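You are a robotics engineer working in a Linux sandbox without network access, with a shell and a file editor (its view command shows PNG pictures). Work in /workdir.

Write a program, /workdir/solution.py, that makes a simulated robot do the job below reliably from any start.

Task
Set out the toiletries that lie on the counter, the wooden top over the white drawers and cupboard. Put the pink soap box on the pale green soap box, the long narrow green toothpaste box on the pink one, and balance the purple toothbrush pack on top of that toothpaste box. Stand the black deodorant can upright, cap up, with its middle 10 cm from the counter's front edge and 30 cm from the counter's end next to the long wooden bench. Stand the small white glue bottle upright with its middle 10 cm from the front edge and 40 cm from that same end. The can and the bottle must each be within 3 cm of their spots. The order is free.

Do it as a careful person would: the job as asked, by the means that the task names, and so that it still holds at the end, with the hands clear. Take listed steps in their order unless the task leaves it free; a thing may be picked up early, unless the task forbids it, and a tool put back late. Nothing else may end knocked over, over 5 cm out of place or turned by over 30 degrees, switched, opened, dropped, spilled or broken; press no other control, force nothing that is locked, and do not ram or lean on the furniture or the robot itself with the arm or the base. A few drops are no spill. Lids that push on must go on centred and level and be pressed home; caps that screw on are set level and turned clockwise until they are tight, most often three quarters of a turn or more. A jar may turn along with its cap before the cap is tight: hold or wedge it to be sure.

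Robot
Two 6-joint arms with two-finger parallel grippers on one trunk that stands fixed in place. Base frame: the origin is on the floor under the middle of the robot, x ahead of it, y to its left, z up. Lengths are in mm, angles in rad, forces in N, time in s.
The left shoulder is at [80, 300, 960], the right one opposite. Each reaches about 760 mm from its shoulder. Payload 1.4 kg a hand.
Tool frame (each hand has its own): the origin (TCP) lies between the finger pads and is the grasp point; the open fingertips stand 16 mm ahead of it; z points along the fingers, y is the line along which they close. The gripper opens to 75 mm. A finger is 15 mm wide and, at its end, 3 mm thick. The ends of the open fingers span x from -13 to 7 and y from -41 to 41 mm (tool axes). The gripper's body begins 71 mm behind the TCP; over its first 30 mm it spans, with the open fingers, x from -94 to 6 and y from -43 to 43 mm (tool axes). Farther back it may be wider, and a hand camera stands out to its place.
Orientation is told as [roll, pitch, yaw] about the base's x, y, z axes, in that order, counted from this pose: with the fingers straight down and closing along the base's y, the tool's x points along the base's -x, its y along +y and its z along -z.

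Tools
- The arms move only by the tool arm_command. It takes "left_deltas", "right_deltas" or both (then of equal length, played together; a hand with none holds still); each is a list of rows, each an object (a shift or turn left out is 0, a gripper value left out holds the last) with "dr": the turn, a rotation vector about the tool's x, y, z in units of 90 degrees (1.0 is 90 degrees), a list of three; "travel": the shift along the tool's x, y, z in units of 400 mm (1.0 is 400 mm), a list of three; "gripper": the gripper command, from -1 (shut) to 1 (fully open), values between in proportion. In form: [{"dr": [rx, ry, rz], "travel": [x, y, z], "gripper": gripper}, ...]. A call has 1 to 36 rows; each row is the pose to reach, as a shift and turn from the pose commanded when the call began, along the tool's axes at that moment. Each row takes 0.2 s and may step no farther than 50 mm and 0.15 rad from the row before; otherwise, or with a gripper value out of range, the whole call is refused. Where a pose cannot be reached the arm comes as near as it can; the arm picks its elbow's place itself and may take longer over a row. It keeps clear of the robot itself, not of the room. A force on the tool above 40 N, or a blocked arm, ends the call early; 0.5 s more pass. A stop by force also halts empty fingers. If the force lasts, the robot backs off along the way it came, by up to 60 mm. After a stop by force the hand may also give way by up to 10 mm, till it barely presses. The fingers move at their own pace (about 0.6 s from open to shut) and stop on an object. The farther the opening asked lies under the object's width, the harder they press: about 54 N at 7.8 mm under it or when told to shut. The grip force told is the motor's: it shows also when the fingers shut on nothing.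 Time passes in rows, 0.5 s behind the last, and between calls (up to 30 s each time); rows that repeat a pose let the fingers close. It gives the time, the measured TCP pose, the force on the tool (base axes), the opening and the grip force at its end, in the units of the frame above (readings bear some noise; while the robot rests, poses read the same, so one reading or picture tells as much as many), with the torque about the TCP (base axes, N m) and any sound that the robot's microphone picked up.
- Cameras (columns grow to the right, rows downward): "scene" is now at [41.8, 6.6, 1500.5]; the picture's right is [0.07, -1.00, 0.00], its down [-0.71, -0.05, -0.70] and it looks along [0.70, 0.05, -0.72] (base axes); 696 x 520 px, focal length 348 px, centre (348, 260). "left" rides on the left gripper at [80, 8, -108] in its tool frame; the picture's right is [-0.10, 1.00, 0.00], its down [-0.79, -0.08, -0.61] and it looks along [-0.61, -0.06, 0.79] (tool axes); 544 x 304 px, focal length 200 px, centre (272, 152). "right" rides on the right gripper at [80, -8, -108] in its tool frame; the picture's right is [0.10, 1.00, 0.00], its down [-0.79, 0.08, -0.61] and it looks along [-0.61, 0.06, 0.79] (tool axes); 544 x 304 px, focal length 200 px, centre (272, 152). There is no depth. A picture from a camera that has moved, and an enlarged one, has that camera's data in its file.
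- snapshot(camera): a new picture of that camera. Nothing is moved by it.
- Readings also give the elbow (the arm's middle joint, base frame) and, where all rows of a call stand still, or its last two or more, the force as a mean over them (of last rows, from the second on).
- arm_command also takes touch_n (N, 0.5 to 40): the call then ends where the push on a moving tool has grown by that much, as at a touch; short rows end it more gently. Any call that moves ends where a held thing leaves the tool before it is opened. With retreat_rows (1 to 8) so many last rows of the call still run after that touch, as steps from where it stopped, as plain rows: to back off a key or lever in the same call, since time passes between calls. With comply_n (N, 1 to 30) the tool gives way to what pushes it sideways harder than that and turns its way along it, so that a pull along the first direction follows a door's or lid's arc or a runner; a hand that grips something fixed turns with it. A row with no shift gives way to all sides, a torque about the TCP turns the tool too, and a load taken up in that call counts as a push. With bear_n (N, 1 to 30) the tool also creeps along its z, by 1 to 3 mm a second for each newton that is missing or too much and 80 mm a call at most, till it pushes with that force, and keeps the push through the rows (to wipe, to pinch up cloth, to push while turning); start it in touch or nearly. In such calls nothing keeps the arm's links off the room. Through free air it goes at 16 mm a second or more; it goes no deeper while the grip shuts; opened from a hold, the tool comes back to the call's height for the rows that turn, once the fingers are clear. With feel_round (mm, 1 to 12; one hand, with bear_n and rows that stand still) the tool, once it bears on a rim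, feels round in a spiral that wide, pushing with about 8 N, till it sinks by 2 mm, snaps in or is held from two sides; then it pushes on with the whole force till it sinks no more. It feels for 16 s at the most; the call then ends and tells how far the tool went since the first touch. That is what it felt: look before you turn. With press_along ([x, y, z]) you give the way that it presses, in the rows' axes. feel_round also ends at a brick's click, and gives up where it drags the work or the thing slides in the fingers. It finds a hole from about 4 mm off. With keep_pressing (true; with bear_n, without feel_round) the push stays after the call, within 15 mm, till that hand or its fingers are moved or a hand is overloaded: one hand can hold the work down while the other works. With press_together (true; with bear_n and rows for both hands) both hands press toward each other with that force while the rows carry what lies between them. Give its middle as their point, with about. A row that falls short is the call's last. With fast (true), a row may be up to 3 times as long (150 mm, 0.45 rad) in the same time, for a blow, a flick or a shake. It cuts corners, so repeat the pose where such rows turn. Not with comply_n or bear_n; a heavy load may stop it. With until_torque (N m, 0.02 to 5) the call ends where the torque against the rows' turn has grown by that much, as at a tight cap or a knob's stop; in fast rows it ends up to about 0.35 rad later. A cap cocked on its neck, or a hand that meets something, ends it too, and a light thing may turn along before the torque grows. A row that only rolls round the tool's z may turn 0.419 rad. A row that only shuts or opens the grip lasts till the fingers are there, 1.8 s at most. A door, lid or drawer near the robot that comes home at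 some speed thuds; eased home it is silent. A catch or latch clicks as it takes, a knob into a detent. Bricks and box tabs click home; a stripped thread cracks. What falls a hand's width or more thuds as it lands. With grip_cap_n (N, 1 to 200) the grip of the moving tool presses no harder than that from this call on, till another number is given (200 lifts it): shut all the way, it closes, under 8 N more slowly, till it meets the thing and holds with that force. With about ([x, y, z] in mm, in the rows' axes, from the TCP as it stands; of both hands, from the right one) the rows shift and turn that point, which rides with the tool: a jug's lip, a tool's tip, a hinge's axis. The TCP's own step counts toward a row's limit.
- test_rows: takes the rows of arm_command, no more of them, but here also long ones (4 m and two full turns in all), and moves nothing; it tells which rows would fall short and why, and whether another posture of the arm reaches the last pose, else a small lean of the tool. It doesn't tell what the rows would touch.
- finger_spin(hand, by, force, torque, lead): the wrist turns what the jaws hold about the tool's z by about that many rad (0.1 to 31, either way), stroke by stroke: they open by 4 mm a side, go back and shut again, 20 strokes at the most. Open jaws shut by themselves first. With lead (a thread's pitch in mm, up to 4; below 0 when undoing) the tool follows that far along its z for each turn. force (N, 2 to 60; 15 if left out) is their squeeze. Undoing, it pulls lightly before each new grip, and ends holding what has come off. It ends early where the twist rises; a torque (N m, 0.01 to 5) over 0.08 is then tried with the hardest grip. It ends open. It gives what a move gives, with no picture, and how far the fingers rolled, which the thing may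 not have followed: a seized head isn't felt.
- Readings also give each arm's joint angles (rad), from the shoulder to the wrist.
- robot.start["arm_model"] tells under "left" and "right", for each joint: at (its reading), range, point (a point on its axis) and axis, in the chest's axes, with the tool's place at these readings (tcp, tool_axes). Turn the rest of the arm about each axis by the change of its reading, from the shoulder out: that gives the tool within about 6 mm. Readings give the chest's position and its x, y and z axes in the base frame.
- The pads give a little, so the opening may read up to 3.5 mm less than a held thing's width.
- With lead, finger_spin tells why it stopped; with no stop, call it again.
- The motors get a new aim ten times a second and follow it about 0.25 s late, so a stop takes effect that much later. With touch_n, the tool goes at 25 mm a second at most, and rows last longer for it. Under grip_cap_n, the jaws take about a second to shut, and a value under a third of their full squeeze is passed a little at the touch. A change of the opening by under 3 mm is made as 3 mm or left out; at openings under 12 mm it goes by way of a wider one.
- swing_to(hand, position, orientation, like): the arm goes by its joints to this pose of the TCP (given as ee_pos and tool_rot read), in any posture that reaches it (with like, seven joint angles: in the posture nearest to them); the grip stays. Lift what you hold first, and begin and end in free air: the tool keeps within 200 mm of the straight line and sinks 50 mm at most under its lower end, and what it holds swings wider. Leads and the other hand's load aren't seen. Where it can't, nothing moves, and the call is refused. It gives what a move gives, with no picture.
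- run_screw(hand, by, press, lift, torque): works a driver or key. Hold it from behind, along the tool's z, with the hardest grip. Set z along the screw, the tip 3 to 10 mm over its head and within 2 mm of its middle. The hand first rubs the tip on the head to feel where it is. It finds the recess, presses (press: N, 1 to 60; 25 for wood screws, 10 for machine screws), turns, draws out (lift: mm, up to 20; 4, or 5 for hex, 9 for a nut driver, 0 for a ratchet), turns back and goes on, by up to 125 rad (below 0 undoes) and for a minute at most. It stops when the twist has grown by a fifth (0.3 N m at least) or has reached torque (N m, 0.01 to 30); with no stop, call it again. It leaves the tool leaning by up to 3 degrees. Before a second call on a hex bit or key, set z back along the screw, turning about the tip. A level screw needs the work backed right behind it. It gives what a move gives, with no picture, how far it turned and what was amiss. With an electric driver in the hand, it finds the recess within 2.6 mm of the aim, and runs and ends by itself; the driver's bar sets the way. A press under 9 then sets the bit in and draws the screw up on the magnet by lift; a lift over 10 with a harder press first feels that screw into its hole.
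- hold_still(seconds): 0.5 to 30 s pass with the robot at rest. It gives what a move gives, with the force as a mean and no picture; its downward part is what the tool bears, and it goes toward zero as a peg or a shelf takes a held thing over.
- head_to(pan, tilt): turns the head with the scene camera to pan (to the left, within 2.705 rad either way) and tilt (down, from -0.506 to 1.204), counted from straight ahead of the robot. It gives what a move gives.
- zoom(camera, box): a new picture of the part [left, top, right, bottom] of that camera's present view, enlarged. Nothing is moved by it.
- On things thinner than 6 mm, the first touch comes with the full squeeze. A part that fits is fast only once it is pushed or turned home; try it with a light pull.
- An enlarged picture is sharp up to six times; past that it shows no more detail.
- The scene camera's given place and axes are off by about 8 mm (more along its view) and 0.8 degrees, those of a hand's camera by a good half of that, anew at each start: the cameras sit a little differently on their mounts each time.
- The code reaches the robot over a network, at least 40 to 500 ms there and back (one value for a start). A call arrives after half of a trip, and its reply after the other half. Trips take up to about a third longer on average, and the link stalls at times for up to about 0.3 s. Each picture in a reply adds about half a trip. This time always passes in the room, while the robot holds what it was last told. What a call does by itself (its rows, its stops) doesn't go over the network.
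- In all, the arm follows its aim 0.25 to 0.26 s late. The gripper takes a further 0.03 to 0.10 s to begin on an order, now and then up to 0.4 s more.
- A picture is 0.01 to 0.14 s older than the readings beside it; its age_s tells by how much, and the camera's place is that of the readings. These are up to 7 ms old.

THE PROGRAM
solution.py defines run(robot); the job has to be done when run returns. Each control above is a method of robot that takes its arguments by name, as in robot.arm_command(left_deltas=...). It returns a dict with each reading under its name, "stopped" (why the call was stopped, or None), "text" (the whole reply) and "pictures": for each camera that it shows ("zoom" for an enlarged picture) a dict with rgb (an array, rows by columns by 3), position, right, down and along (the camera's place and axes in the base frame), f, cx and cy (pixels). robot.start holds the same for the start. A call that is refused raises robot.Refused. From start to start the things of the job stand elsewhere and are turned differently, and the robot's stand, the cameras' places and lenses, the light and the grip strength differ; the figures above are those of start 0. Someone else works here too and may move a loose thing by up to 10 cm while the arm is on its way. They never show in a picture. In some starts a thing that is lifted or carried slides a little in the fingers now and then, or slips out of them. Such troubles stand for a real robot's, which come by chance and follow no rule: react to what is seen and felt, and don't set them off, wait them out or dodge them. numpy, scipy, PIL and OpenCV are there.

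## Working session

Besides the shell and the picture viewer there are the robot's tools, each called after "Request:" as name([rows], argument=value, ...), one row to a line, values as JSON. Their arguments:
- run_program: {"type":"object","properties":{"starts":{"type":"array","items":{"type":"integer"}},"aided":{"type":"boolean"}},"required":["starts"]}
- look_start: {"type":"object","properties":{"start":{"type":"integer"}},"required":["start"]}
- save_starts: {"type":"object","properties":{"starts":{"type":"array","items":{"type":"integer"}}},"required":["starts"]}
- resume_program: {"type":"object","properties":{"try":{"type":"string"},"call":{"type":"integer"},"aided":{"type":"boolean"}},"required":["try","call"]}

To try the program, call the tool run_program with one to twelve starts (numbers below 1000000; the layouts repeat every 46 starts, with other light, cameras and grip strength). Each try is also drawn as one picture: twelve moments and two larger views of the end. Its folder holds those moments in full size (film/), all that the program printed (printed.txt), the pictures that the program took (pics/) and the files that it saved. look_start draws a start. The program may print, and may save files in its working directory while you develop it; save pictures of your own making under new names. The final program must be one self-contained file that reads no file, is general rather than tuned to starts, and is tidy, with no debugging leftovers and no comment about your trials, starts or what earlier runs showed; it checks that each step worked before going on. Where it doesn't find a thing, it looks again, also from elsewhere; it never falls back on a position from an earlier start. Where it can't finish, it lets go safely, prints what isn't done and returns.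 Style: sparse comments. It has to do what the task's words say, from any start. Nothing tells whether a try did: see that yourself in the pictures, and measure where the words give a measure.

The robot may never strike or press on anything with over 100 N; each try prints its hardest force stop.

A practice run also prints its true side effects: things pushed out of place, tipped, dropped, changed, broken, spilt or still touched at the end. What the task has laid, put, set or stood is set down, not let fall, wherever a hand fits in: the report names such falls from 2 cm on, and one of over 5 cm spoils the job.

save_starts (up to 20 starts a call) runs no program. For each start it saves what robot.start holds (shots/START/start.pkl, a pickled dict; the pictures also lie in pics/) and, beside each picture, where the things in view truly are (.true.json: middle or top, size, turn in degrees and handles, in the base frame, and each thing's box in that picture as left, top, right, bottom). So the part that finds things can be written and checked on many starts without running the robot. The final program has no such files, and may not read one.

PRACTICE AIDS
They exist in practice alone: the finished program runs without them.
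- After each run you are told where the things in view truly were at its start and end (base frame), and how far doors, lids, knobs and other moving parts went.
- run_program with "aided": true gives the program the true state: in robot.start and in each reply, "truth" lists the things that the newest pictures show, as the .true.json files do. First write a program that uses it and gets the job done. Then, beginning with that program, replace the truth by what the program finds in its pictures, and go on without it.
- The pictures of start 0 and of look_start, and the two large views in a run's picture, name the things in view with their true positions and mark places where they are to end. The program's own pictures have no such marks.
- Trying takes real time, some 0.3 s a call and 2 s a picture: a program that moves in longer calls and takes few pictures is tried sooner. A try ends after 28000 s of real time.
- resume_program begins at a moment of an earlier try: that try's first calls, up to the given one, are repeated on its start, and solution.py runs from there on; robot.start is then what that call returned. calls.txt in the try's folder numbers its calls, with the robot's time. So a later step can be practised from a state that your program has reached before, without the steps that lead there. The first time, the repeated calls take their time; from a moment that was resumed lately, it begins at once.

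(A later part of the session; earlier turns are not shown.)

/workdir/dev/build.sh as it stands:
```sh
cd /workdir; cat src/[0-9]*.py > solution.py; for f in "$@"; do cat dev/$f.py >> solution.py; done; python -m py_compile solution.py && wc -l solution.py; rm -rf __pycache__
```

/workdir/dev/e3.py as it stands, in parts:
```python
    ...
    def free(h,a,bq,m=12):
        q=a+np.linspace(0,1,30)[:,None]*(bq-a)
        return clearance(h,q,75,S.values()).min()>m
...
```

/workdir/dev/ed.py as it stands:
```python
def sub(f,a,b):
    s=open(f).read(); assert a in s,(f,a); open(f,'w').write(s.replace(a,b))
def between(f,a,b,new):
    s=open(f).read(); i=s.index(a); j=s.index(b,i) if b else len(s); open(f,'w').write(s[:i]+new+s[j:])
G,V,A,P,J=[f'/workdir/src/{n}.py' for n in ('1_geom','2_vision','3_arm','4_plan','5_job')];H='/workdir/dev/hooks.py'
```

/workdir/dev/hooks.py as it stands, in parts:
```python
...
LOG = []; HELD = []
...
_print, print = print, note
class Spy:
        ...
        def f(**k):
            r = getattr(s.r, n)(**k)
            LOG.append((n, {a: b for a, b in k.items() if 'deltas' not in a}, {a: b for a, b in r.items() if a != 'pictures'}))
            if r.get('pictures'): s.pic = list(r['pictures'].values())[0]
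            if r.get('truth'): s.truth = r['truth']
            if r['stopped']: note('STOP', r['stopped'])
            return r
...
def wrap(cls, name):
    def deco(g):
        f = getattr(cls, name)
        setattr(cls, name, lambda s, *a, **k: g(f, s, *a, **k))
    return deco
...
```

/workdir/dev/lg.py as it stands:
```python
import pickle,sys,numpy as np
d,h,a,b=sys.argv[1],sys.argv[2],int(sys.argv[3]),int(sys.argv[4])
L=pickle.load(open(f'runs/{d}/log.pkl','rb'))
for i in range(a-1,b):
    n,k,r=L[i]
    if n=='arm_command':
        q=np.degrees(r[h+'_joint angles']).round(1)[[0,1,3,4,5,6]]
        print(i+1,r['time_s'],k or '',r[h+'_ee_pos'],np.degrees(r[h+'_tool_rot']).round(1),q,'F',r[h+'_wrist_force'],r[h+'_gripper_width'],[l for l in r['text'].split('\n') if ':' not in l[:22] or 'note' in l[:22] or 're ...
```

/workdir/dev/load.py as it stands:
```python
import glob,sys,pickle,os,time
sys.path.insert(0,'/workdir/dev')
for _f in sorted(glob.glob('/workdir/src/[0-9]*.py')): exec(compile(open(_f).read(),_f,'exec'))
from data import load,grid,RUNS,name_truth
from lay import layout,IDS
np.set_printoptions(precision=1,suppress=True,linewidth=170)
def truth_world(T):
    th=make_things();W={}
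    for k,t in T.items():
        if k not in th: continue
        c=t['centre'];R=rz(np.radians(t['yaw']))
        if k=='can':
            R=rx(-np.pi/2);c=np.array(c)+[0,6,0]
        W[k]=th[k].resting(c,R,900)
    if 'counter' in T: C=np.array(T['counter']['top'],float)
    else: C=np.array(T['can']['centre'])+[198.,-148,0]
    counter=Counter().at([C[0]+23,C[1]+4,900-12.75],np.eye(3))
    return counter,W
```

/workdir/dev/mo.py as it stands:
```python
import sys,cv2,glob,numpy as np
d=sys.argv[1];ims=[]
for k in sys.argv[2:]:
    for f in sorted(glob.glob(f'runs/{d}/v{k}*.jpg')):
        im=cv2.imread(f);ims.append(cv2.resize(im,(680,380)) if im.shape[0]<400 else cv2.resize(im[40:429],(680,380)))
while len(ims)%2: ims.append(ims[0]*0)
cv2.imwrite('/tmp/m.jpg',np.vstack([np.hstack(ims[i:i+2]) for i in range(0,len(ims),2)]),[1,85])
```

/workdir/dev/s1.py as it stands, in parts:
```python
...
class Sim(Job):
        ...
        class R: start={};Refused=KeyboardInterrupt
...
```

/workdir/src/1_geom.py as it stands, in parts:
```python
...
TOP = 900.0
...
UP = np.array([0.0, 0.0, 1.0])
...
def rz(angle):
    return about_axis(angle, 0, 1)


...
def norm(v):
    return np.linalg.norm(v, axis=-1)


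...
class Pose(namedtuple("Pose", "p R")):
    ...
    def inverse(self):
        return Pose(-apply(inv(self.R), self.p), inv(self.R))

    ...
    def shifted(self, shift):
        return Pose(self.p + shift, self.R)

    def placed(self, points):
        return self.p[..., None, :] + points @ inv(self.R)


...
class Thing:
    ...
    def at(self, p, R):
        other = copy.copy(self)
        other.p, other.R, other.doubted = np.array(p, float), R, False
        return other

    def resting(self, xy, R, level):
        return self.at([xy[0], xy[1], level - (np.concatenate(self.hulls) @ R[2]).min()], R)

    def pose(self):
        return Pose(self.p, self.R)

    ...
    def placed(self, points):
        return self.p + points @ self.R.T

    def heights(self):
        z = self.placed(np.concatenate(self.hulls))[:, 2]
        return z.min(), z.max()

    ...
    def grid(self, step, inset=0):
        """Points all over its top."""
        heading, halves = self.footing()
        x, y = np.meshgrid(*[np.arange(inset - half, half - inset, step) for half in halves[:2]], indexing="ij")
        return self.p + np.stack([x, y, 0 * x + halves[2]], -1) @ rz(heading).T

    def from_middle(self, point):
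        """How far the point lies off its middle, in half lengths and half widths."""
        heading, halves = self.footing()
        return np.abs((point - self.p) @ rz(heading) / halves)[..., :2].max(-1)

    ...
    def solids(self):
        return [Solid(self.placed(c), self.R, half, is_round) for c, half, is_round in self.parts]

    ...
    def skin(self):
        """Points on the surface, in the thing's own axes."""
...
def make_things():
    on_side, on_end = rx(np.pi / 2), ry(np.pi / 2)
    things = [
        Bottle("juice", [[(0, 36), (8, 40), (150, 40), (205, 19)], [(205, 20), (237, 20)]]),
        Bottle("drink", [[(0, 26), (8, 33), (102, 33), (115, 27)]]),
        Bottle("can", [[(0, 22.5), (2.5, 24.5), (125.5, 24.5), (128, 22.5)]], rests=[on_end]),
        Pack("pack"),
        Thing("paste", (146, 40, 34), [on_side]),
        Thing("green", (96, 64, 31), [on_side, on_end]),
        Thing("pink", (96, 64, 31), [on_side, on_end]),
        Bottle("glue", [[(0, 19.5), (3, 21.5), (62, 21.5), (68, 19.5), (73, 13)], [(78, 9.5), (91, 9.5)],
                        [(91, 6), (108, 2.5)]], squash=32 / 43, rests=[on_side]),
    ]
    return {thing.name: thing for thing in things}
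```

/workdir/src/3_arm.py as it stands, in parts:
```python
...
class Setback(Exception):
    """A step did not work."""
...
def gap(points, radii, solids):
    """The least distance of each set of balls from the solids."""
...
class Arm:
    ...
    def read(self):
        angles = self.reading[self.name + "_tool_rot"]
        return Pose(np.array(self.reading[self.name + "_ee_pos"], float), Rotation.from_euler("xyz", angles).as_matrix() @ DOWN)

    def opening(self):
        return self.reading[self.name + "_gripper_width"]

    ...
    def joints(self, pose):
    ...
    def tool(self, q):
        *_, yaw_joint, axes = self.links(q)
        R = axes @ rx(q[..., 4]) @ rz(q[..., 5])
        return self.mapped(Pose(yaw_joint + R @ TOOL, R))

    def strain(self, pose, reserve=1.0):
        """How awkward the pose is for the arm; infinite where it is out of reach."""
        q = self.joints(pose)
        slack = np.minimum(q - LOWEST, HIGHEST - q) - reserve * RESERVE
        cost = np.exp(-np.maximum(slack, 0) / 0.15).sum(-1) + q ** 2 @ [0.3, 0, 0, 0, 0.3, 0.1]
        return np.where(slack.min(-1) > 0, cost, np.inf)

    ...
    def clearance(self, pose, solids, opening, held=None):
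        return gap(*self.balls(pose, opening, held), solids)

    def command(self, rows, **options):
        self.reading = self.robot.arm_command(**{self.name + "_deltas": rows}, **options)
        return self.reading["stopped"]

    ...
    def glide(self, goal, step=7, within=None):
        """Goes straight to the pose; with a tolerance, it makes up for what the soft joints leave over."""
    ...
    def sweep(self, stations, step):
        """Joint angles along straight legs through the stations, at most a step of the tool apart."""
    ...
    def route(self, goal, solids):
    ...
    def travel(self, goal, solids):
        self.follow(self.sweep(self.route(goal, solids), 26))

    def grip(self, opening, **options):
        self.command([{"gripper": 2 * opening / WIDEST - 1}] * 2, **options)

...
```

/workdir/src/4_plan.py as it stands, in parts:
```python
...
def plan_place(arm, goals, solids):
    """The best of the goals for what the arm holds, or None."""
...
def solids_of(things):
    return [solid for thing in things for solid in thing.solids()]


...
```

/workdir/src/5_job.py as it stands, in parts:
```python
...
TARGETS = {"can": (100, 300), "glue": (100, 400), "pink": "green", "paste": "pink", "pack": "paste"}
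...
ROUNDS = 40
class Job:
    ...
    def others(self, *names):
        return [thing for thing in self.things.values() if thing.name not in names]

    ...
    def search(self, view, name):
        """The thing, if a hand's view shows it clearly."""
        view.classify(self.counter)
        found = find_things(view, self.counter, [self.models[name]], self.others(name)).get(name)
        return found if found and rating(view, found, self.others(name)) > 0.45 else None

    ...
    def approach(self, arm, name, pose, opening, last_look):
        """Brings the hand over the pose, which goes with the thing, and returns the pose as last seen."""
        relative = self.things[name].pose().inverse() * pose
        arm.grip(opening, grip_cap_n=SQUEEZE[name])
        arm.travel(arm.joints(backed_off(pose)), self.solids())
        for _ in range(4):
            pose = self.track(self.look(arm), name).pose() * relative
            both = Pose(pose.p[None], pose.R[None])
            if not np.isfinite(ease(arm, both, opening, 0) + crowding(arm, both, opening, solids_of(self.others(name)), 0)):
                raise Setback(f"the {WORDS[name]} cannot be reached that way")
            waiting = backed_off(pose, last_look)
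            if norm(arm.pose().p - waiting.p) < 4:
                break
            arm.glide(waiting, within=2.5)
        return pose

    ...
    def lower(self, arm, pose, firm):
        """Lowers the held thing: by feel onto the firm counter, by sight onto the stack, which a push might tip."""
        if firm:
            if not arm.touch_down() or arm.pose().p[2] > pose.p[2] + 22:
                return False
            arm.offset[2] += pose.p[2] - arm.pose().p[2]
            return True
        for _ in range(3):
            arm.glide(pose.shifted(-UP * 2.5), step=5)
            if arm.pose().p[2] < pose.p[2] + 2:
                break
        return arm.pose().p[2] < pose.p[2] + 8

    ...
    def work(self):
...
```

```bash
cd /workdir && tail -22 runs/023_start134/notes.txt | cut -c1-200; grep -h -A4 vantage runs/023_start12*/notes.txt | grep -v " held " | cut -c1-160; python dev/mo.py 023_start134 21[0-9]_look 21[0-9]_held 222_survey
```

```text
[186]   glide down paste True 1 dz 0.0 left [ 0.1 -0.6 -0.4] [ 0.2 -0.  -0.5] F [ 1.7 -1.   3. ]
[192] survey juice:0.51 paste:0.91[ 0.5 -2.3  0. ] can:0.93 drink:0.56 glue:0.81 pink:0.60 green:0.87 pack:0.87[-5.2  0.7  0. ]  
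[192] FETCH pack right cost 12.3 tilt 49 lean -3 q [ -3  50  51  58 -47 -74] [-43.3   0.2  14. ]
[196] look r d [-1.4  1.8 -3.3 -0.1  0.2  0.2] counter:1.00/46 paste:1.00/59 glue:1.00/3 pink:0.96/71 green:1.00/84 pack:0.98/48
[199]   glide 30 x 3 left [0.8 0.4 4.8] F [-7.1  1.7 -1.4]
[200] look r d [ 1.8 -0.5  0.3 -0.1 -0.2  0.1] counter:0.98/47 paste:0.98/18 glue:1.00/1 pink:0.99/74 green:1.00/77 pack:0.98/41
[203] look r d [ 0.7  0.3 -0.5  0.1 -0.  -0. ] counter:1.00/48 paste:0.99/19 glue:1.00/2 pink:0.99/74 green:1.00/77 pack:0.98/47
[205] look r d [ 0.5 -2.6  0.1 -0.1  0.  -0.2] counter:1.00/48 paste:1.00/6 glue:1.00/1 pink:1.00/56 green:1.00/60 pack:0.98/41
[209]   glide 7 x 3 left [ 1.7 -0.3  1.8] F [ 0.2  0.2 -1.6]
[210]   grip 19.3 13.0
[211]   glide 60 x 1 left [2.7 0.5 2.6] F [-14.1   3.6  -5.3]
[212] held pack moved [-0.7  5.3  0.8] [-0.3  0.4  1.2] [ 1. 34.] w 19.3
[212]   glide vantage [ 17.6  64.  -22.3]
[214] held pack moved [-0.1  0.2 -0.1] [-0.2 -0.2  0.1] [ 1. 34.] w 19.3
[214] look r d [-1.9  4.2  3.   0.7 -0.2 -0.2] counter:0.99/82 paste:0.97/72 can:1.00/1 pink:0.93/29 green:1.00/16
[216] held pack moved [-0.2 -0.1  0.3] [ 0.   0.  -0.1] [ 1. 34.] w 19.3
[216] look r d [ 0.5 -3.6 -0.  -0.1 -0.  -0.1] counter:0.99/70 paste:1.00/33 can:1.00/9 glue:0.93/15 pink:1.00/37 green:0.79/19
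[217]   glide 18 x 1 left [-6.5  2.5 -2.8] F [ 5.3 -1.9  3.1]
[217]   glide down pack True 1 dz 0.0 left [-6.5  2.5 -0.3] [ 0.6 -0.1 -0.8] F [ 5.3 -1.9  3.1]
[219]   glide 60 x 1 left [ 1.4 -0.4  4. ] F [-0.6  1.2 -0.8]
[222] survey juice:0.52 pack:0.81 paste:0.84 can:0.94 drink:0.54 glue:0.83 pink:0.58 green:0.87  
[222] All toiletries are set out.
[112]   glide vantage [0. 0. 0.]
[114] look r d [-6.5  5.6  5.8  0.1  1.9  0.6] counter:1.00/45 can:1.00/8 glue:0.96/2 green:0.99/47
[116] look r d [-0.6 -0.8 -1.3  0.3  0.2 -0.1] counter:0.98/57 can:0.70/3 glue:0.95/14 green:0.98/59
--
[136]   glide vantage [ 18.6  66.4 -11.9]
[138] look r d [  4.8 -12.6  -4.3  -2.6  -2.   -0.6] counter:0.87/39 can:1.00/2 glue:0.69/6 pink:0.99/42 green:1.00/20
[141] look r d [-0.9  2.7  0.7 -0.1  0.4  0.1] counter:1.00/60 glue:1.00/4 pink:0.97/32 green:0.76/6
--
[163]   glide vantage [ 15.   66.6 -15.3]
[166] look r d [-3.  -6.4 -0.6 -3.5  2.3 -0.1] counter:0.95/45 paste:0.98/77 can:1.00/3 glue:0.00/1 pink:0.68/21
[169] look r d [-2.1  1.   0.1  0.4  0.5  0.2] counter:0.93/54 can:1.00/2 pink:1.00/14
--
[160]   glide vantage [0. 0. 0.]
[162] look r d [-0.7  5.7  4.5  1.5  0.5 -0.1] counter:0.96/80 can:0.98/22 glue:0.94/36 paste:1.00/64 green:1.00/33 pack:1.00/6
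[164] look r d [ 0.3 -1.3  0.6  0.2 -0.  -0.1] counter:0.98/84 can:0.97/23 glue:0.91/37 paste:1.00/75 green:0.99/48 pack:1.00/3
--
[182]   glide vantage [ 21.3  65.6 -12.1]
[184]   grip 0.0 0.0
[188] survey juice:0.56 can:0.94 drink:0.55 glue:0.76 pink:0.80 paste:0.83[  5.  -33.3   0. ] green:0.91 pack:0.81  
--
[199]   glide vantage [ 21.3  65.6 -11.8]
[201] look r d [  4.4 -11.7  -8.1  -2.7  -1.8   0.2] counter:0.97/144 can:1.00/26 glue:0.97/30 pink:1.00/49 green:0.99/21 pack:1.00/28
[203] look r d [-1.3  3.7  0.9  0.6  0.4 -0. ] counter:0.96/110 can:1.00/24 glue:0.92/35 pink:0.98/36 green:1.00/7 pack:1.00/30
--
[233]   glide vantage [ 16.2  65.6 -18.1]
[235] look r d [  2.2 -11.5   0.8  -3.1  -1.1  -0.1] counter:0.98/114 paste:0.99/52 can:0.96/25 glue:1.00/31
[238]   glide 66 x 3 left [-1.5  1.5  0.6] F [ 0.5  0.9 -0.5]
```

View /tmp/m.jpg

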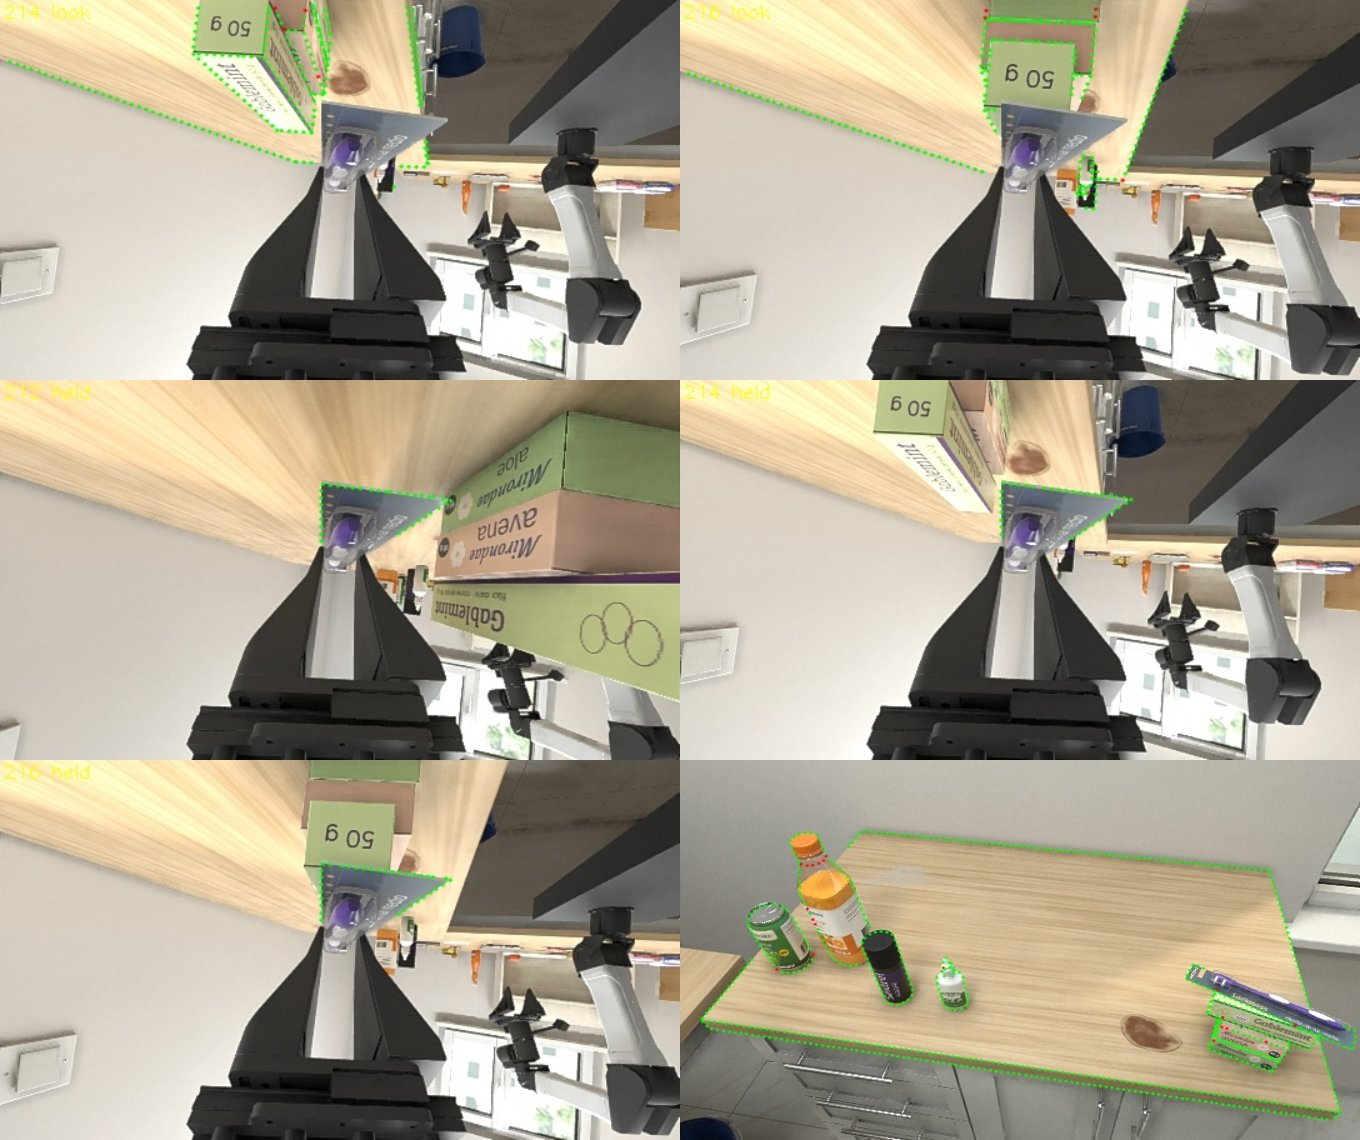

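```bash
cd /workdir && grep -h "glide down" runs/02*/notes.txt | python -c "
import sys,re,collections,numpy as np
C=collections.defaultdict(list)
for l in sys.stdin:
    m=re.search(r'down (\w+) True.*left \[([^\]]*)\]',l)
    if m: C[m.group(1)].append(round(float(np.hypot(*np.array(m.group(2).split(),float)[:2])),1))
for k,v in C.items(): print(k,sorted(v))
"; python dev/lg.py 023_start134 right 211 219 | cut -c1-150
```

```text
can [0.1, 1.0, 1.3, 1.9, 2.1, 2.1, 2.3, 2.5, 2.9, 3.1, 3.1, 3.3, 3.4, 4.2, 5.9]
glue [2.5, 2.8, 3.0, 3.6, 4.4, 4.6, 4.8, 4.8, 4.8, 5.0, 5.2, 5.3, 5.7, 6.3, 6.4, 9.2]
pink [0.5, 0.6, 0.9, 0.9, 1.0, 1.2, 1.3, 1.5, 1.5, 1.5, 2.0, 2.0, 2.2, 2.2, 2.5]
paste [0.6, 0.9, 0.9, 1.0, 1.2, 1.3, 1.4, 1.4, 1.5, 1.6, 2.0, 2.2, 2.7, 2.9]
pack [0.7, 1.1, 1.5, 1.6, 1.6, 1.6, 2.0, 2.2, 2.3, 2.4, 2.6, 2.8, 7.0]
211 360.2  [589.6, -275.7, 975.3] [-12.  -48.7  84.5] [ -7.6  51.4  38.   74.9  42.1 -79.7] F [-14.1, 3.6, -5.3] 19.3 ["right joints allow a turn abou
213 363.5  [403.9, -293.1, 1067.1] [ -8.8 -50.3  73.6] [-15.4   3.7  87.7  73.8  40.8 -78. ] F [4.4, -2.8, 3.6] 19.3 ["right joints allow a turn about
215 366.9  [473.2, -295.7, 1035.1] [ -8.7 -49.4  74.1] [-12.6  17.7  78.2  67.3  42.2 -75.2] F [-5.7, 2.4, -3.2] 19.3 ["right joints allow a turn abou
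217 369.0  [479.3, -295.7, 1019.6] [ -9.9 -49.2  75.6] [-12.4  18.4  80.8  63.7  42.3 -75.9] F [5.3, -1.9, 3.1] 19.3 ["right joints allow a turn about
218 370.2  [479.1, -295.5, 1019.5] [-10.  -49.2  75.8] [-12.4  18.4  80.8  63.8  42.3 -76.1] F [0.9, -1.6, 1.5] 49.5 ["right joints allow a turn about
219 372.2  [463.6, -322.7, 1066.9] [ -9.  -49.2  74.9] [-17.   20.7  66.2  81.6  41.2 -82.6] F [-0.6, 1.2, -0.8] 49.5 ["right joints allow a turn abou
```

```bash
cd /workdir && python - <<'E'
exec(open('/workdir/dev/ed.py').read())
sub(J,'''        for _ in range(3):
            arm.glide(pose.shifted(-UP * 2.5), step=5)
            if arm.pose().p[2] < pose.p[2] + 2:
                break
''','''        for _ in range(4):
            arm.glide(pose.shifted(-UP * 2.5), step=5)
            if norm((arm.pose().p - pose.p)[:2]) > 4.5:
                arm.glide(pose.shifted(UP * 12), within=2.5)
            elif arm.pose().p[2] < pose.p[2] + 2:
                break
''')
E
sh dev/build.sh hooks
```

```text
1784 solution.py
```

Request:
resume_program(try="022_start129", call=254)

```text
start 129: the program ran to its end; ended at 842 s after 235 calls; force stops 0; side effects: none; picture: runs/024_start129/film.png
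truly, at the start (base frame, mm): soap box middle [472.0, 46.0, 915.0], turned 43.0 degrees; soap box middle [472.0, -120.0, 915.0], turned 24.0 degrees; toothpaste box middle [530.0, -283.0, 917.0], turned -119.0 degrees; toothbrush pack middle [712.0, -225.0, 907.0], turned 148.0 degrees; deodorant can middle [470.0, 278.0, 924.0], turned 180.0 degrees; counter top [668.0, 130.0, 900.0], turned 90.0 degrees; glue bottle middle [606.0, 180.0, 944.0], turned 103.0 degrees; deodorant cap middle [470.0, 328.0, 924.0], turned 180.0 degrees; orange juice bottle middle [580.0, 460.0, 1016.0], turned -100.0 degrees; glue cap middle [606.0, 180.0, 993.0], turned 103.0 degrees; drink can middle [540.0, 560.0, 957.0], turned -100.0 degrees; top drawer unit drawer middle [627.0, 430.0, 781.0], slid to 0.0 (shut 0.0, open 475.0); right stock cupboard door middle [427.0, -219.0, 511.0], turned to 0.0 degrees (shut 0.0, open 108.0); lid middle [580.0, 460.0, 1129.0], turned -100.0 degrees; second drawer unit drawer middle [627.0, 430.0, 637.0], slid to 0.0 (shut 0.0, open 475.0)
truly, at the end (base frame, mm): soap box middle [473.0, -123.0, 946.0], turned 24.0 degrees; soap box middle [472.0, -120.0, 915.0], turned 24.0 degrees; toothpaste box middle [473.0, -124.0, 979.0], turned -157.0 degrees; toothbrush pack middle [474.0, -123.0, 1003.0], turned -157.0 degrees; deodorant can middle [489.0, 338.0, 958.0], turned 173.0 degrees; counter top [668.0, 130.0, 900.0], turned 90.0 degrees; glue bottle middle [489.0, 239.0, 944.0], turned 118.0 degrees; deodorant cap middle [489.0, 338.0, 1008.0], turned 173.0 degrees; drink can middle [540.0, 560.0, 957.0], turned -100.0 degrees; lid middle [580.0, 460.0, 1129.0], turned -100.0 degrees; orange juice bottle middle [580.0, 460.0,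 1016.0], turned -100.0 degrees; glue cap middle [489.0, 239.0, 993.0], turned 118.0 degrees
truly, parts that move: top drawer unit drawer slides from 0 (shut) to 475 (open) mm: 0 at the start, 0 to 0 on the way, 0 at the end; right stock cupboard door turns from 0 (shut) to 108 (open) degrees: 0 at the start, 0 to 0 on the way, 0 at the end; second drawer unit drawer slides from 0 (shut) to 475 (open) mm: 0 at the start, 0 to 0 on the way, 0 at the end; left stock cupboard door turns from 0 (shut) to 108 (open) degrees: 0 at the start, 0 to 0 on the way, 0 at the end; light switch rocker turns from -7 (shut) to 7 (open) degrees: 7 at the start, 7 to 7 on the way, 7 at the end
pink >glue >glue glue [87:STOP stopped in row 10 (left hand): the held thing left the tool; the commanded pose is now the measured one] [87:stopped in row 10 (left hand): the held thing left the tool; the commanded pose is now the measured one] >glue glue >pack pink paste pack [235:All toiletries are set out.] real 1317
```

```bash
cd /workdir && head -62 runs/024_start129/notes.txt | cut -c1-210; python dev/mo.py 024_start129 $(ls runs/024_start129 | grep survey | head -6 | sed 's/^v//;s/.jpg//')
```

```text
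[18] survey green:0.98[ 455.3 -117.7  915.5] can:0.94[474.4 341.8 964. ] pack:0.90[ 694.7 -223.2  907.5] pink:0.85[455.7  48.5 915.5] paste:0.83[ 512.8 -280.8  917. ] glue:0.81[417.4 237.3 916. ] juice:0.56[ 56
[18] FETCH pink right cost 11.1 tilt 49 lean 0 q [41 25 97  8 -1 -1] [-3.4  0.   6.3]
[23] look r d [ -9.9  -7.3 -20.3  -4.    3.3  -0.7] counter:1.00/116 green:1.00/52 can:1.00/1 pink:1.00/65 glue:0.78/31
[26] look r d [-1.3  2.6 -1.3  0.   0.1  0.3] counter:0.98/93 green:1.00/28 can:1.00/5 pink:1.00/79 glue:0.79/41
[28] look r d [-0.5 -0.5  0.1  0.1  0.1  0.2] counter:0.99/77 green:1.00/1 can:1.00/1 pink:0.99/66 glue:0.97/39
[29]   grip 63.1 15.7
[30]   glide 60 x 1 left [1.  2.8 8.1] F [ 1.1  2.2 -1.9]
[31] held pink moved [-0.3  0.1  0.5] [ 0.2  0.8 -0. ] [ 1. 66.] w 63.1
[33] held pink moved [3.8 0.5 4.1] [-0.8 -2.1 -0.3] [ 1. 70.] w 63.1
[33] look r d [ 2.1 -0.5  2.7  0.2 -0.6  0.2] counter:1.00/65 green:1.00/12 pack:1.00/23
[35] held pink moved [-0.1  0.2 -0.1] [-0.3 -0.2 -0.1] [ 1. 70.] w 63.1
[35] look r d [-0.4 -1.4  1.  -0.1  0.1 -0.3] counter:0.99/64 green:0.98/26 pack:1.00/20
[38]   glide down pink True 3 dz 0.9 left [-4.2 -3.4  0. ] [-0.3 -1.1  0.5] F [2.8 3.1 4.1]
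[45] survey juice:0.56 can:0.94 drink:0.51 paste:0.86[-88.2  36.5   0. ] glue:0.80 green:0.98 pink:0.94[-2.4 -1.3  0. ] pack:0.91  
[45] SHOVE glue left cost 0.6 tilt 18 at [-24.5   0.  -37.8] [46.7  0.  -0.7] from [417.4 237.3 916. ] -31 to [433.4 251.6 916. ] -66
[46]   grip 0.0 0.1
[49] look l d [-16.5  -0.1  -0.6  -1.   -0.8   0.7] counter:0.98/99 can:1.00/58 glue:1.00/33
[52] look l d [-0.1  0.9  0.3 -0.1  0.   0.1] counter:1.00/115 can:1.00/57 paste:1.00/16 glue:1.00/37
[54]   glide 55 x 1 left [ 2.6 -0.3  2.6] F [-3.3 -1.3 -0.7]
[59] survey juice:0.56 can:0.94 drink:0.54 paste:0.87 glue:0.84[-1.8 -0.9  0. ] green:0.98 pink:0.95 pack:0.91  
[59] SHOVE glue left cost 1.9 tilt 15 at [-24.5   0.  -37.8] [46.7  0.  -0.7] from [431.6 250.7 916. ] -68 to [453.  252.1 916. ] -104
[60]   grip 0.0 0.1
[63] look l d [-2.1 -0.  -0.5 -0.2  0.1  0.3] counter:0.92/75 can:1.00/39 glue:1.00/40 pink:0.91/34 pack:1.00/13
[65] look l d [-0.5 -0.3  1.   0.1 -0.  -0.3] counter:0.91/78 can:1.00/36 glue:0.98/44 pink:1.00/32 pack:1.00/13
[67]   glide 55 x 1 left [ 3.9 -1.2  3.6] F [-5.2 -0.3 -0.9]
[68]   glide 45 x 1 left [-3.4 -0.6 -0.4] F [ 0.2  1.1 -2.5]
[72] survey juice:0.56 can:0.95 drink:0.52 paste:0.86 glue:0.74[-5.9  0.4  0. ] green:0.98 pink:0.96 pack:0.91  
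[72] FETCH glue left cost 5.5 tilt 29 lean 7 q [-24  34  82  66 -29  71] [-0.5  9.8  5. ]
[77] look l d [ 1.1 -1.  -1.6  0.5 -0.4  0.5] counter:1.00/23 can:1.00/20 glue:0.96/53 pink:0.85/27
[80]   glide 21 x 3 left [1.8 0.1 2.3] F [ 1.5 -0.3 -1.2]
[81] look l d [-0.4  1.1 -0.5  0.2  0.1 -0.1] counter:1.00/23 can:1.00/20 glue:0.94/59 pink:0.98/35
[83] look l d [-0.3 -0.7  0.5 -0.1  0.  -0.3] counter:1.00/27 can:1.00/21 glue:0.97/64 pink:1.00/13
[84]   grip 39.9 11.2
[86] held glue moved [-0.  -0.3 -0.1] [ 0.3 -0.8 -0.3] [ 1. 52.] w 39.9
[87] STOP stopped in row 10 (left hand): the held thing left the tool; the commanded pose is now the measured one
[87] Trying again: stopped in row 10 (left hand): the held thing left the tool; the commanded pose is now the measured one
[88]   grip 0.0 7.5
[92] survey juice:0.57 can:0.94 drink:0.53 paste:0.86 glue:0.83[ -0.7 -31.3   0. ] green:0.98 pink:0.96 pack:0.91  
[92] SHOVE glue left cost 0.6 tilt 19 at [24.5 -0.  37.8] [-46.7  -0.    0.7] from [441.3 209.9 916. ] -72 to [419.8 209.6 916. ] -107
[93]   grip 0.0 7.2
[96] look l d [ 5.   3.6  1.3 -0.3  0.2 -0. ] counter:1.00/48 can:1.00/65 glue:0.93/58 green:1.00/40 pink:0.92/64 pack:1.00/16
[99] look l d [-0.3 -1.5  0.5 -0.2 -0.1 -0.4] counter:1.00/44 can:1.00/59 glue:0.93/80 green:1.00/22 pink:0.93/70 pack:1.00/17
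[106] survey juice:0.56 can:0.94 drink:0.52 paste:0.86 glue:0.77[ 7.8 -1.3  0. ] green:0.98 pink:0.95 pack:0.90  
[106] FETCH glue left cost 4.2 tilt 28 lean 3 q [-31  33  83  68 -27  72] [-0.2  7.2  5.5]
[111] look l d [-4.3 -2.  -2.1  0.2  0.4  0.8] counter:1.00/34 glue:0.95/54 pink:0.91/74
[114]   glide 21 x 3 left [ 0.9 -1.9  0.8] F [ 4.4 -2.6 -0.8]
[115] look l d [-0.4 -0.6 -0.5 -0.  -0.1 -0.3] counter:1.00/29 glue:0.94/59 pink:0.94/85
[117] look l d [-0.4  0.8  0.6  0.2 -0.2 -0. ] counter:1.00/24 glue:0.95/65 pink:0.96/60
[118]   grip 41.4 13.4
[119]   glide 60 x 1 left [0.7 0.7 5.8] F [-0.1  1.5 -2.5]
[120] held glue moved [-0.   0.  -0.2] [ 0.  -0.7 -0.1] [ 1. 52.] w 41.4
[123] held glue moved [-0.4  0.   0.4] [-0.  -0.5  0. ] [ 1. 52.] w 41.4
[123] look l d [ 2.3 -0.1  4.4 -0.4 -0.4 -1. ] counter:1.00/45 can:1.00/60 pink:0.95/32
[125] held glue moved [0.  0.  0.1] [-0.  -0.2 -0. ] [ 1. 52.] w 41.4
[125] look l d [ 0.8  2.8  0.4 -0.1  0.   0.1] counter:1.00/47 can:1.00/59 pink:0.95/34
[127]   glide down glue True 2 dz 0.1 left [-3.9 -1.5  0. ] [ 0.  -1.2 -1. ] F [ 0.5 -0.1  3. ]
[129]   glide 60 x 1 left [1.9 0.8 3.9] F [-0.3  2.  -2.7]
[133] survey juice:0.56 can:0.94 drink:0.51 glue:0.74[-2.4 -0.8  0. ] paste:0.86 green:0.98 pink:0.97 pack:0.91  
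[133] SHOVE pack right cost 2.2 tilt 39 at [ 35.4 -13.    0. ] [-9.9 79.1  0. ] from [ 695.1 -223.4  907.5] 148 to [ 670.8 -285.4  907.5] 169
[134]   grip 0.0 44.2
[137] look r d [-2.4  5.5 -0.6  2.6  1.4 -0.8] counter:1.00/62 pack:1.00/46
[140] look r d [-1.  -0.4 -1.2  0.2  0.1  0.1] counter:0.98/60 pack:1.00/52
```

View /tmp/m.jpg

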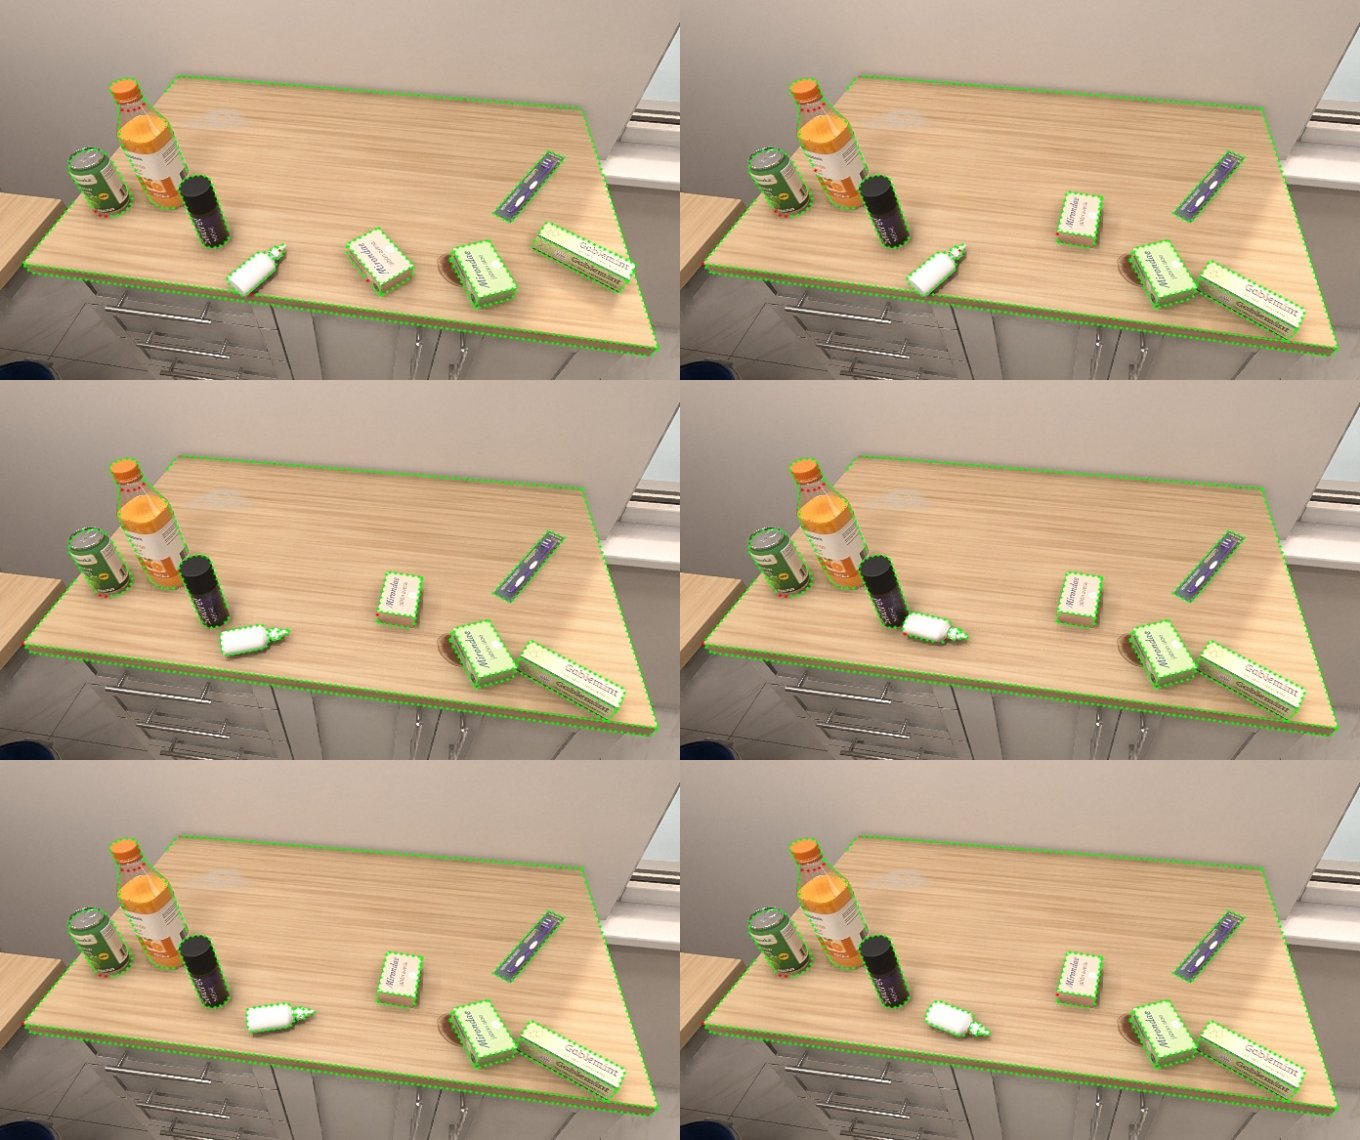

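```bash
cd /workdir && python - <<'E'
exec(open('/workdir/dev/ed.py').read())
sub(G,'squash=32 / 43, rests=[on_side]),','squash=32 / 43, rests=[on_side, on_side.T]),')
E
for f in runs/0{1[3-9],2}*/notes.txt; do grep -H -A3 -E "again: .*(left the tool|slipped out)" $f | cut -c1-250 | grep -E "again|survey" | sed 's/runs\///;s/\/notes.txt//;s/stopped in row//;s/the commanded pose.*//;s/juice:[0-9.]* //;s/drink:[0-9.]* //' | head -4; done; ls runs/0{1[3-9],2}*/notes.txt | wc -l
```

```text
018_start22:[187] Trying again:  3 (right hand): the held thing left the tool; 
018_start22-[191] survey green:0.92 can:0.92 glue:0.22 pink:0.63 paste:0.88 MISSING ['pack']
018_start22-[195] survey green:0.98 can:0.92 glue:0.22 pink:0.64 paste:0.87 MISSING ['pack']
020_start116:[183] Trying again: the toothbrush pack slipped out
020_start116-[188] survey paste:0.85 can:0.95 glue:0.84 pink:0.84 green:0.83 pack:0.87[ 3.3 -5.2 -0.8]  
022_start129:[60] Trying again:  10 (left hand): the held thing left the tool; 
022_start129-[61] survey can:0.92 paste:0.85 green:0.99 pink:0.86 pack:0.91  
022_start134:[166] Trying again:  7 (right hand): the held thing left the tool; 
022_start134-[170] survey can:0.94 glue:0.75 pack:0.89[ 11.8 -40.9 -10.8] paste:0.80[-1.  -4.4  0. ] green:0.95 pink:0.93  
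022_start137:[198] Trying again:  8 (right hand): the held thing left the tool; 
022_start137-[204] survey paste:0.81 can:0.93 glue:0.80 pink:0.64 green:0.85 pack:0.89[14.2 -2.6 -0.9]  
022_start168:[128] Trying again:  8 (right hand): the held thing left the tool; 
022_start168-[134] survey can:0.94 glue:0.71 pink:0.91 paste:0.70[-4.5  2.3 -0.8] green:0.93 pack:0.83  
023_start129:[61] Trying again:  7 (left hand): the held thing left the tool; 
023_start129-[66] Trying again: the glue bottle was badly held
023_start129:[183] Trying again:  4 (right hand): the held thing left the tool; 
023_start129-[188] survey can:0.94 glue:0.76 pink:0.80 paste:0.83[  5.  -33.3   0. ] green:0.91 pack:0.81  
024_start129:[87] Trying again:  10 (left hand): the held thing left the tool; 
024_start129-[92] survey can:0.94 paste:0.86 glue:0.83[ -0.7 -31.3   0. ] green:0.98 pink:0.96 pack:0.91  
52
```

```bash
cd /workdir && grep -n -B14 -A14 "^\[187\] Trying" runs/018_start22/notes.txt | cut -c1-200; tail -3 runs/018_start22/notes.txt | cut -c1-200; python dev/mo.py 018_start22 18[0-6]_held 191_survey
```

```text
75-[159] SHOVE pack right  cost 4.1 tilt 43 at [73.2 13.   0. ] [-13.3 -78.3   0. ] from [ 619.9 -173.2  907.5] 78 to [ 658.6 -192.2  907.5] 50
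76-[160]   grip 0.0 40.1
77-[164] look r d [-0.   7.2 -2.2  1.4 -0.8 -0.2] counter:1.00/41 green:1.00/33 pink:0.97/62 pack:1.00/37
78-[167] look r d [-0.5  1.8 -0.4 -0.1  0.   0.3] counter:1.00/46 green:1.00/30 pack:0.98/68
79-[169]   glide 87 x 1 left [-1.2 -1.5  2.9] F [-9.1 -2.8 -1.2]
80-[170]   glide 45 x 1 left [ -4.1  -1.9 -11.4] F [-6.2 -1.7 -1.9]
81-[175] survey green:0.99 juice:0.56 drink:0.59 can:0.92 glue:0.25 pink:0.64 paste:0.86 pack:0.91[10.6 -0.5  0. ]  
82-[175] FETCH pack right cost 9.9 tilt 50 lean -2 q [ -1  53  48  46 -37 -45] [-59.    0.1  13.3]
83-[179] look r d [ 3.6 -5.7  0.6 -1.5 -0.3 -0.5] counter:0.99/73 green:0.79/43 can:1.00/14 glue:0.87/20 pink:0.83/22 paste:0.73/56 pack:1.00/36
84-[182]   glide 34 x 3 left [-0.   0.   0.3] F [-9.7  1.1 -2.4]
85-[183] look r d [ 0.4 -0.5  0.2  0.1 -0.   0.1] counter:0.98/57 green:1.00/24 can:0.85/14 glue:0.89/23 pink:0.79/29 paste:0.79/39 pack:1.00/32
86-[185] look r d [ 0.2 -0.6  0.5 -0.1  0.  -0.1] counter:1.00/57 green:1.00/23 can:0.93/14 glue:0.84/24 pink:1.00/26 paste:0.96/26 pack:1.00/30
87-[186]   grip 32.6 11.0
88-[187] STOP stopped in row 3 (right hand): the held thing left the tool; the commanded pose is now the measured one
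89:[187] Trying again: stopped in row 3 (right hand): the held thing left the tool; the commanded pose is now the measured one
90-[188]   glide 45 x 1 left [ 0.1  0.  12.2] F [-8.2  2.  -3.6]
91-[191] survey green:0.92 juice:0.53 drink:0.55 can:0.92 glue:0.22 pink:0.63 paste:0.88 MISSING ['pack']
92-[195] survey green:0.98 juice:0.57 drink:0.60 can:0.92 glue:0.22 pink:0.64 paste:0.87 MISSING ['pack']
93-[197] look l d [ 3.8 10.1  3.3  1.2 -0.8  0.3] counter:1.00/63 can:1.00/36 glue:0.92/31
94-[201] look l d [ 1.4 -5.2 -0.2 -0.7 -0.   0.1] counter:0.99/116 green:0.99/26 can:1.00/35 glue:0.94/33 pink:0.96/25 paste:0.98/47
95-[206] look l d [-1.6 -4.  -0.8 -0.6  0.5 -0.4] counter:1.00/102 green:0.95/20 glue:1.00/6 pink:0.90/18 paste:1.00/32
96-[210] look r d [ 1.7 -1.6  0.7  0.2  0.2  0.5] counter:0.98/59 green:0.90/29 pink:0.75/43 paste:1.00/95
97-[211] SHOVE pack right  cost 2.1 tilt 41 at [-73.2 -13.    0. ] [13.3 78.3  0. ] from [ 644.3 -289.8  907.5] 83 to [ 604.2 -274.   907.5] 54
98-[212]   grip 19.2 12.6
99-[215] look r d [-12.6   2.7  -7.5  -0.3  -1.1  -0.7] counter:0.94/84 pack:0.17/47
100-[215] Trying again: the toothbrush pack is not where it was seen
101-[218] survey green:0.95 juice:0.56 drink:0.55 can:0.93 glue:0.62 pink:0.63 paste:0.87 MISSING ['pack']
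102-[222] survey green:0.91 juice:0.55 drink:0.61 can:0.92 glue:0.68 pink:0.65 paste:0.87 MISSING ['pack']
103-[224] look l d [ 0.8  9.7  1.9  1.2 -0.4  0.7] counter:1.00/61 can:1.00/36 glue:0.94/31
[253] survey green:0.92 juice:0.56 drink:0.58 can:0.92 glue:0.69 pink:0.63 paste:0.87 MISSING ['pack']
[254] survey green:0.93 juice:0.58 drink:0.59 can:0.92 glue:0.69 pink:0.65 paste:0.86 MISSING ['pack']
[256] Stopped, as there is no way forward. Not in place: toothbrush pack
```

View /tmp/m.jpg

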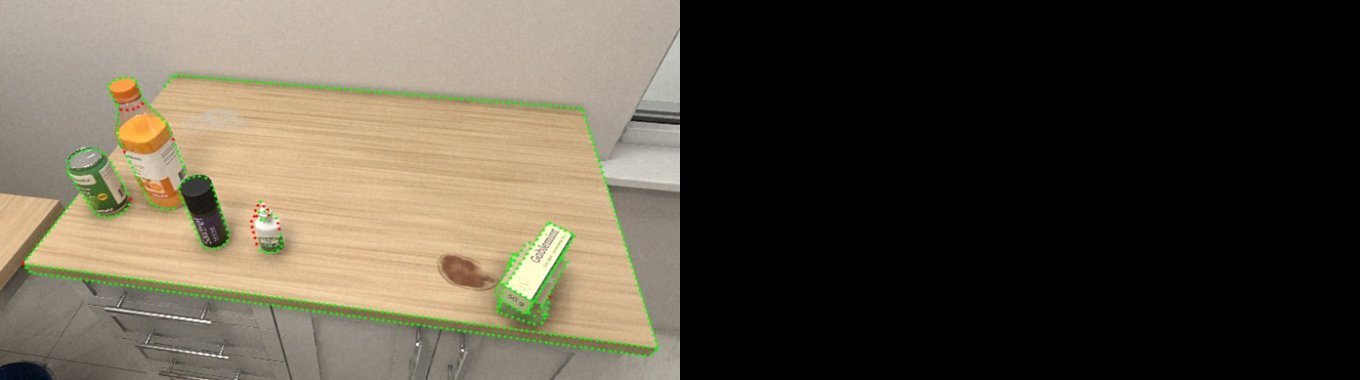

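```bash
cd /workdir && export OMP_NUM_THREADS=1 OPENBLAS_NUM_THREADS=1; cat > dev/z3.py <<'E'
exec(open('/workdir/dev/s1.py').read().split("def one")[0])
class S2(Sim):
    def set_down(s,arm,goals,base):
        g=plan_place(arm,goals,solids_of(s.others()))
        if g is not None:
            p=(g*arm.held.pose().inverse()).shifted(UP*45)
            if base is not s.counter and arm.held.name!='pink': p=p.shifted(p.R[:,1]*70*arm.side*-1) if np.isfinite(arm.strain(p.shifted(p.R[:,1]*70*arm.side*-1))) else p
            path=arm.sweep(arm.route(arm.joints(p),s.solids()),26);hit=[]
            for q in path[:9]:
                t=arm.held.at(*(arm.tool(q)*arm.held));low=t.heights()[0]-TOP;u=t.resting(t.p,t.R,TOP)
                hit.append((gap(u.placed(u.skin()),0.,solids_of(s.others()))<0,low,s.counter.from_middle(t.p)>.95))
            s.stat.append((arm.held.name,len(path),*np.mean(hit,0)))
        return super().set_down(arm,goals,base)
def one(i):
    s=S2(i,0);s.stat=[]
    try: s.work()
    except GiveUp: pass
    return s.stat
from multiprocessing import Pool
with Pool(2) as P: S=sum(P.map(one,IDS[::2],1),[])
for k in TARGETS: print(k,np.round(np.mean([x[1:] for x in S if x[0]==k],0),2).tolist())
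E
time python dev/z3.py 2>&1 | tail
```

```text
can [22.95, 0.0, 52.26, 0.0]
glue [10.09, 0.0, 48.78, 0.0]
pink [13.05, 0.4, 63.03, 0.0]
paste [15.59, 0.4, 93.64, 0.03]
pack [17.45, 0.2, 111.13, 0.02]
real	2m24.126s
user	4m42.264s
sys	0m2.300s
```

```bash
cd /workdir && cat > dev/drop.py <<'E'

# ---- forced drops
for _k in ('can', 'glue'): del TARGETS[_k]
DROPS = Tally(); ROUNDS = 14
@wrap(Job, 'set_down')
def _(f, s, arm, goals, base):
    name = arm.held.name; rng = np.random.default_rng(int(abs(s.robot.start['left_ee_pos'][0]) * 10) + len(LOG))
    if base is s.counter or DROPS[name] >= 1: return f(s, arm, goals, base)
    DROPS[name] += 1
    goal = plan_place(arm, goals, solids_of(s.others()))
    for _ in range(3000):
        a = rng.uniform(0, 7); t = arm.held.at(goal.p + rng.uniform(25, 90) * rz(a)[:, 0] + UP * 35, rz(rng.uniform(-.7, .7)) @ goal.R)
        u = t.resting(t.p, t.R, TOP); pose = t.pose() * arm.held.pose().inverse()
        if (gap(u.placed(u.skin()), 0., base.solids()) < 60 and not base.from_middle(t.p) < 1.1 and (base.from_middle(t.grid(6)) < 1).mean() > .1 and t.p[0] > base.p[0] - 10
                and s.counter.from_middle(t.p) < .8 and np.isfinite(arm.strain(pose)) and arm.clearance(pose, s.solids(), arm.opening(), arm.held) > 15): break
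    else: return f(s, arm, goals, base)
    arm.travel(arm.joints(pose), s.solids()); arm.grip(min(75, arm.opening() + 20)); arm.command([{}] * 2); arm.grip(0)
    raise Setback(f'DROP {name}')
@wrap(Job, 'survey')
def _(f, s):
    before = {n: (t.p, t.R, t.doubted) for n, t in s.things.items()}; pics = []; cv = s.close_up
    s.close_up = lambda *a: (lambda v: (pics.append((s.robot.pic, v.pose, v.free.copy())), v)[1])(cv(*a))
    f(s); del s.close_up
    pickle.dump(dict(pic=pics[0][0], pose=tuple(pics[0][1]), free=pics[0][2], counter=tuple(s.counter.pose()), before=before, after={n: (t.p, t.R) for n, t in s.things.items()}), open(f's{len(LOG):03}.pkl', 'wb'))
E
sed -i 's/if other.name not in \[\]//' src/5_job.py; sh dev/build.sh hooks drop
```

```text
1808 solution.py
```

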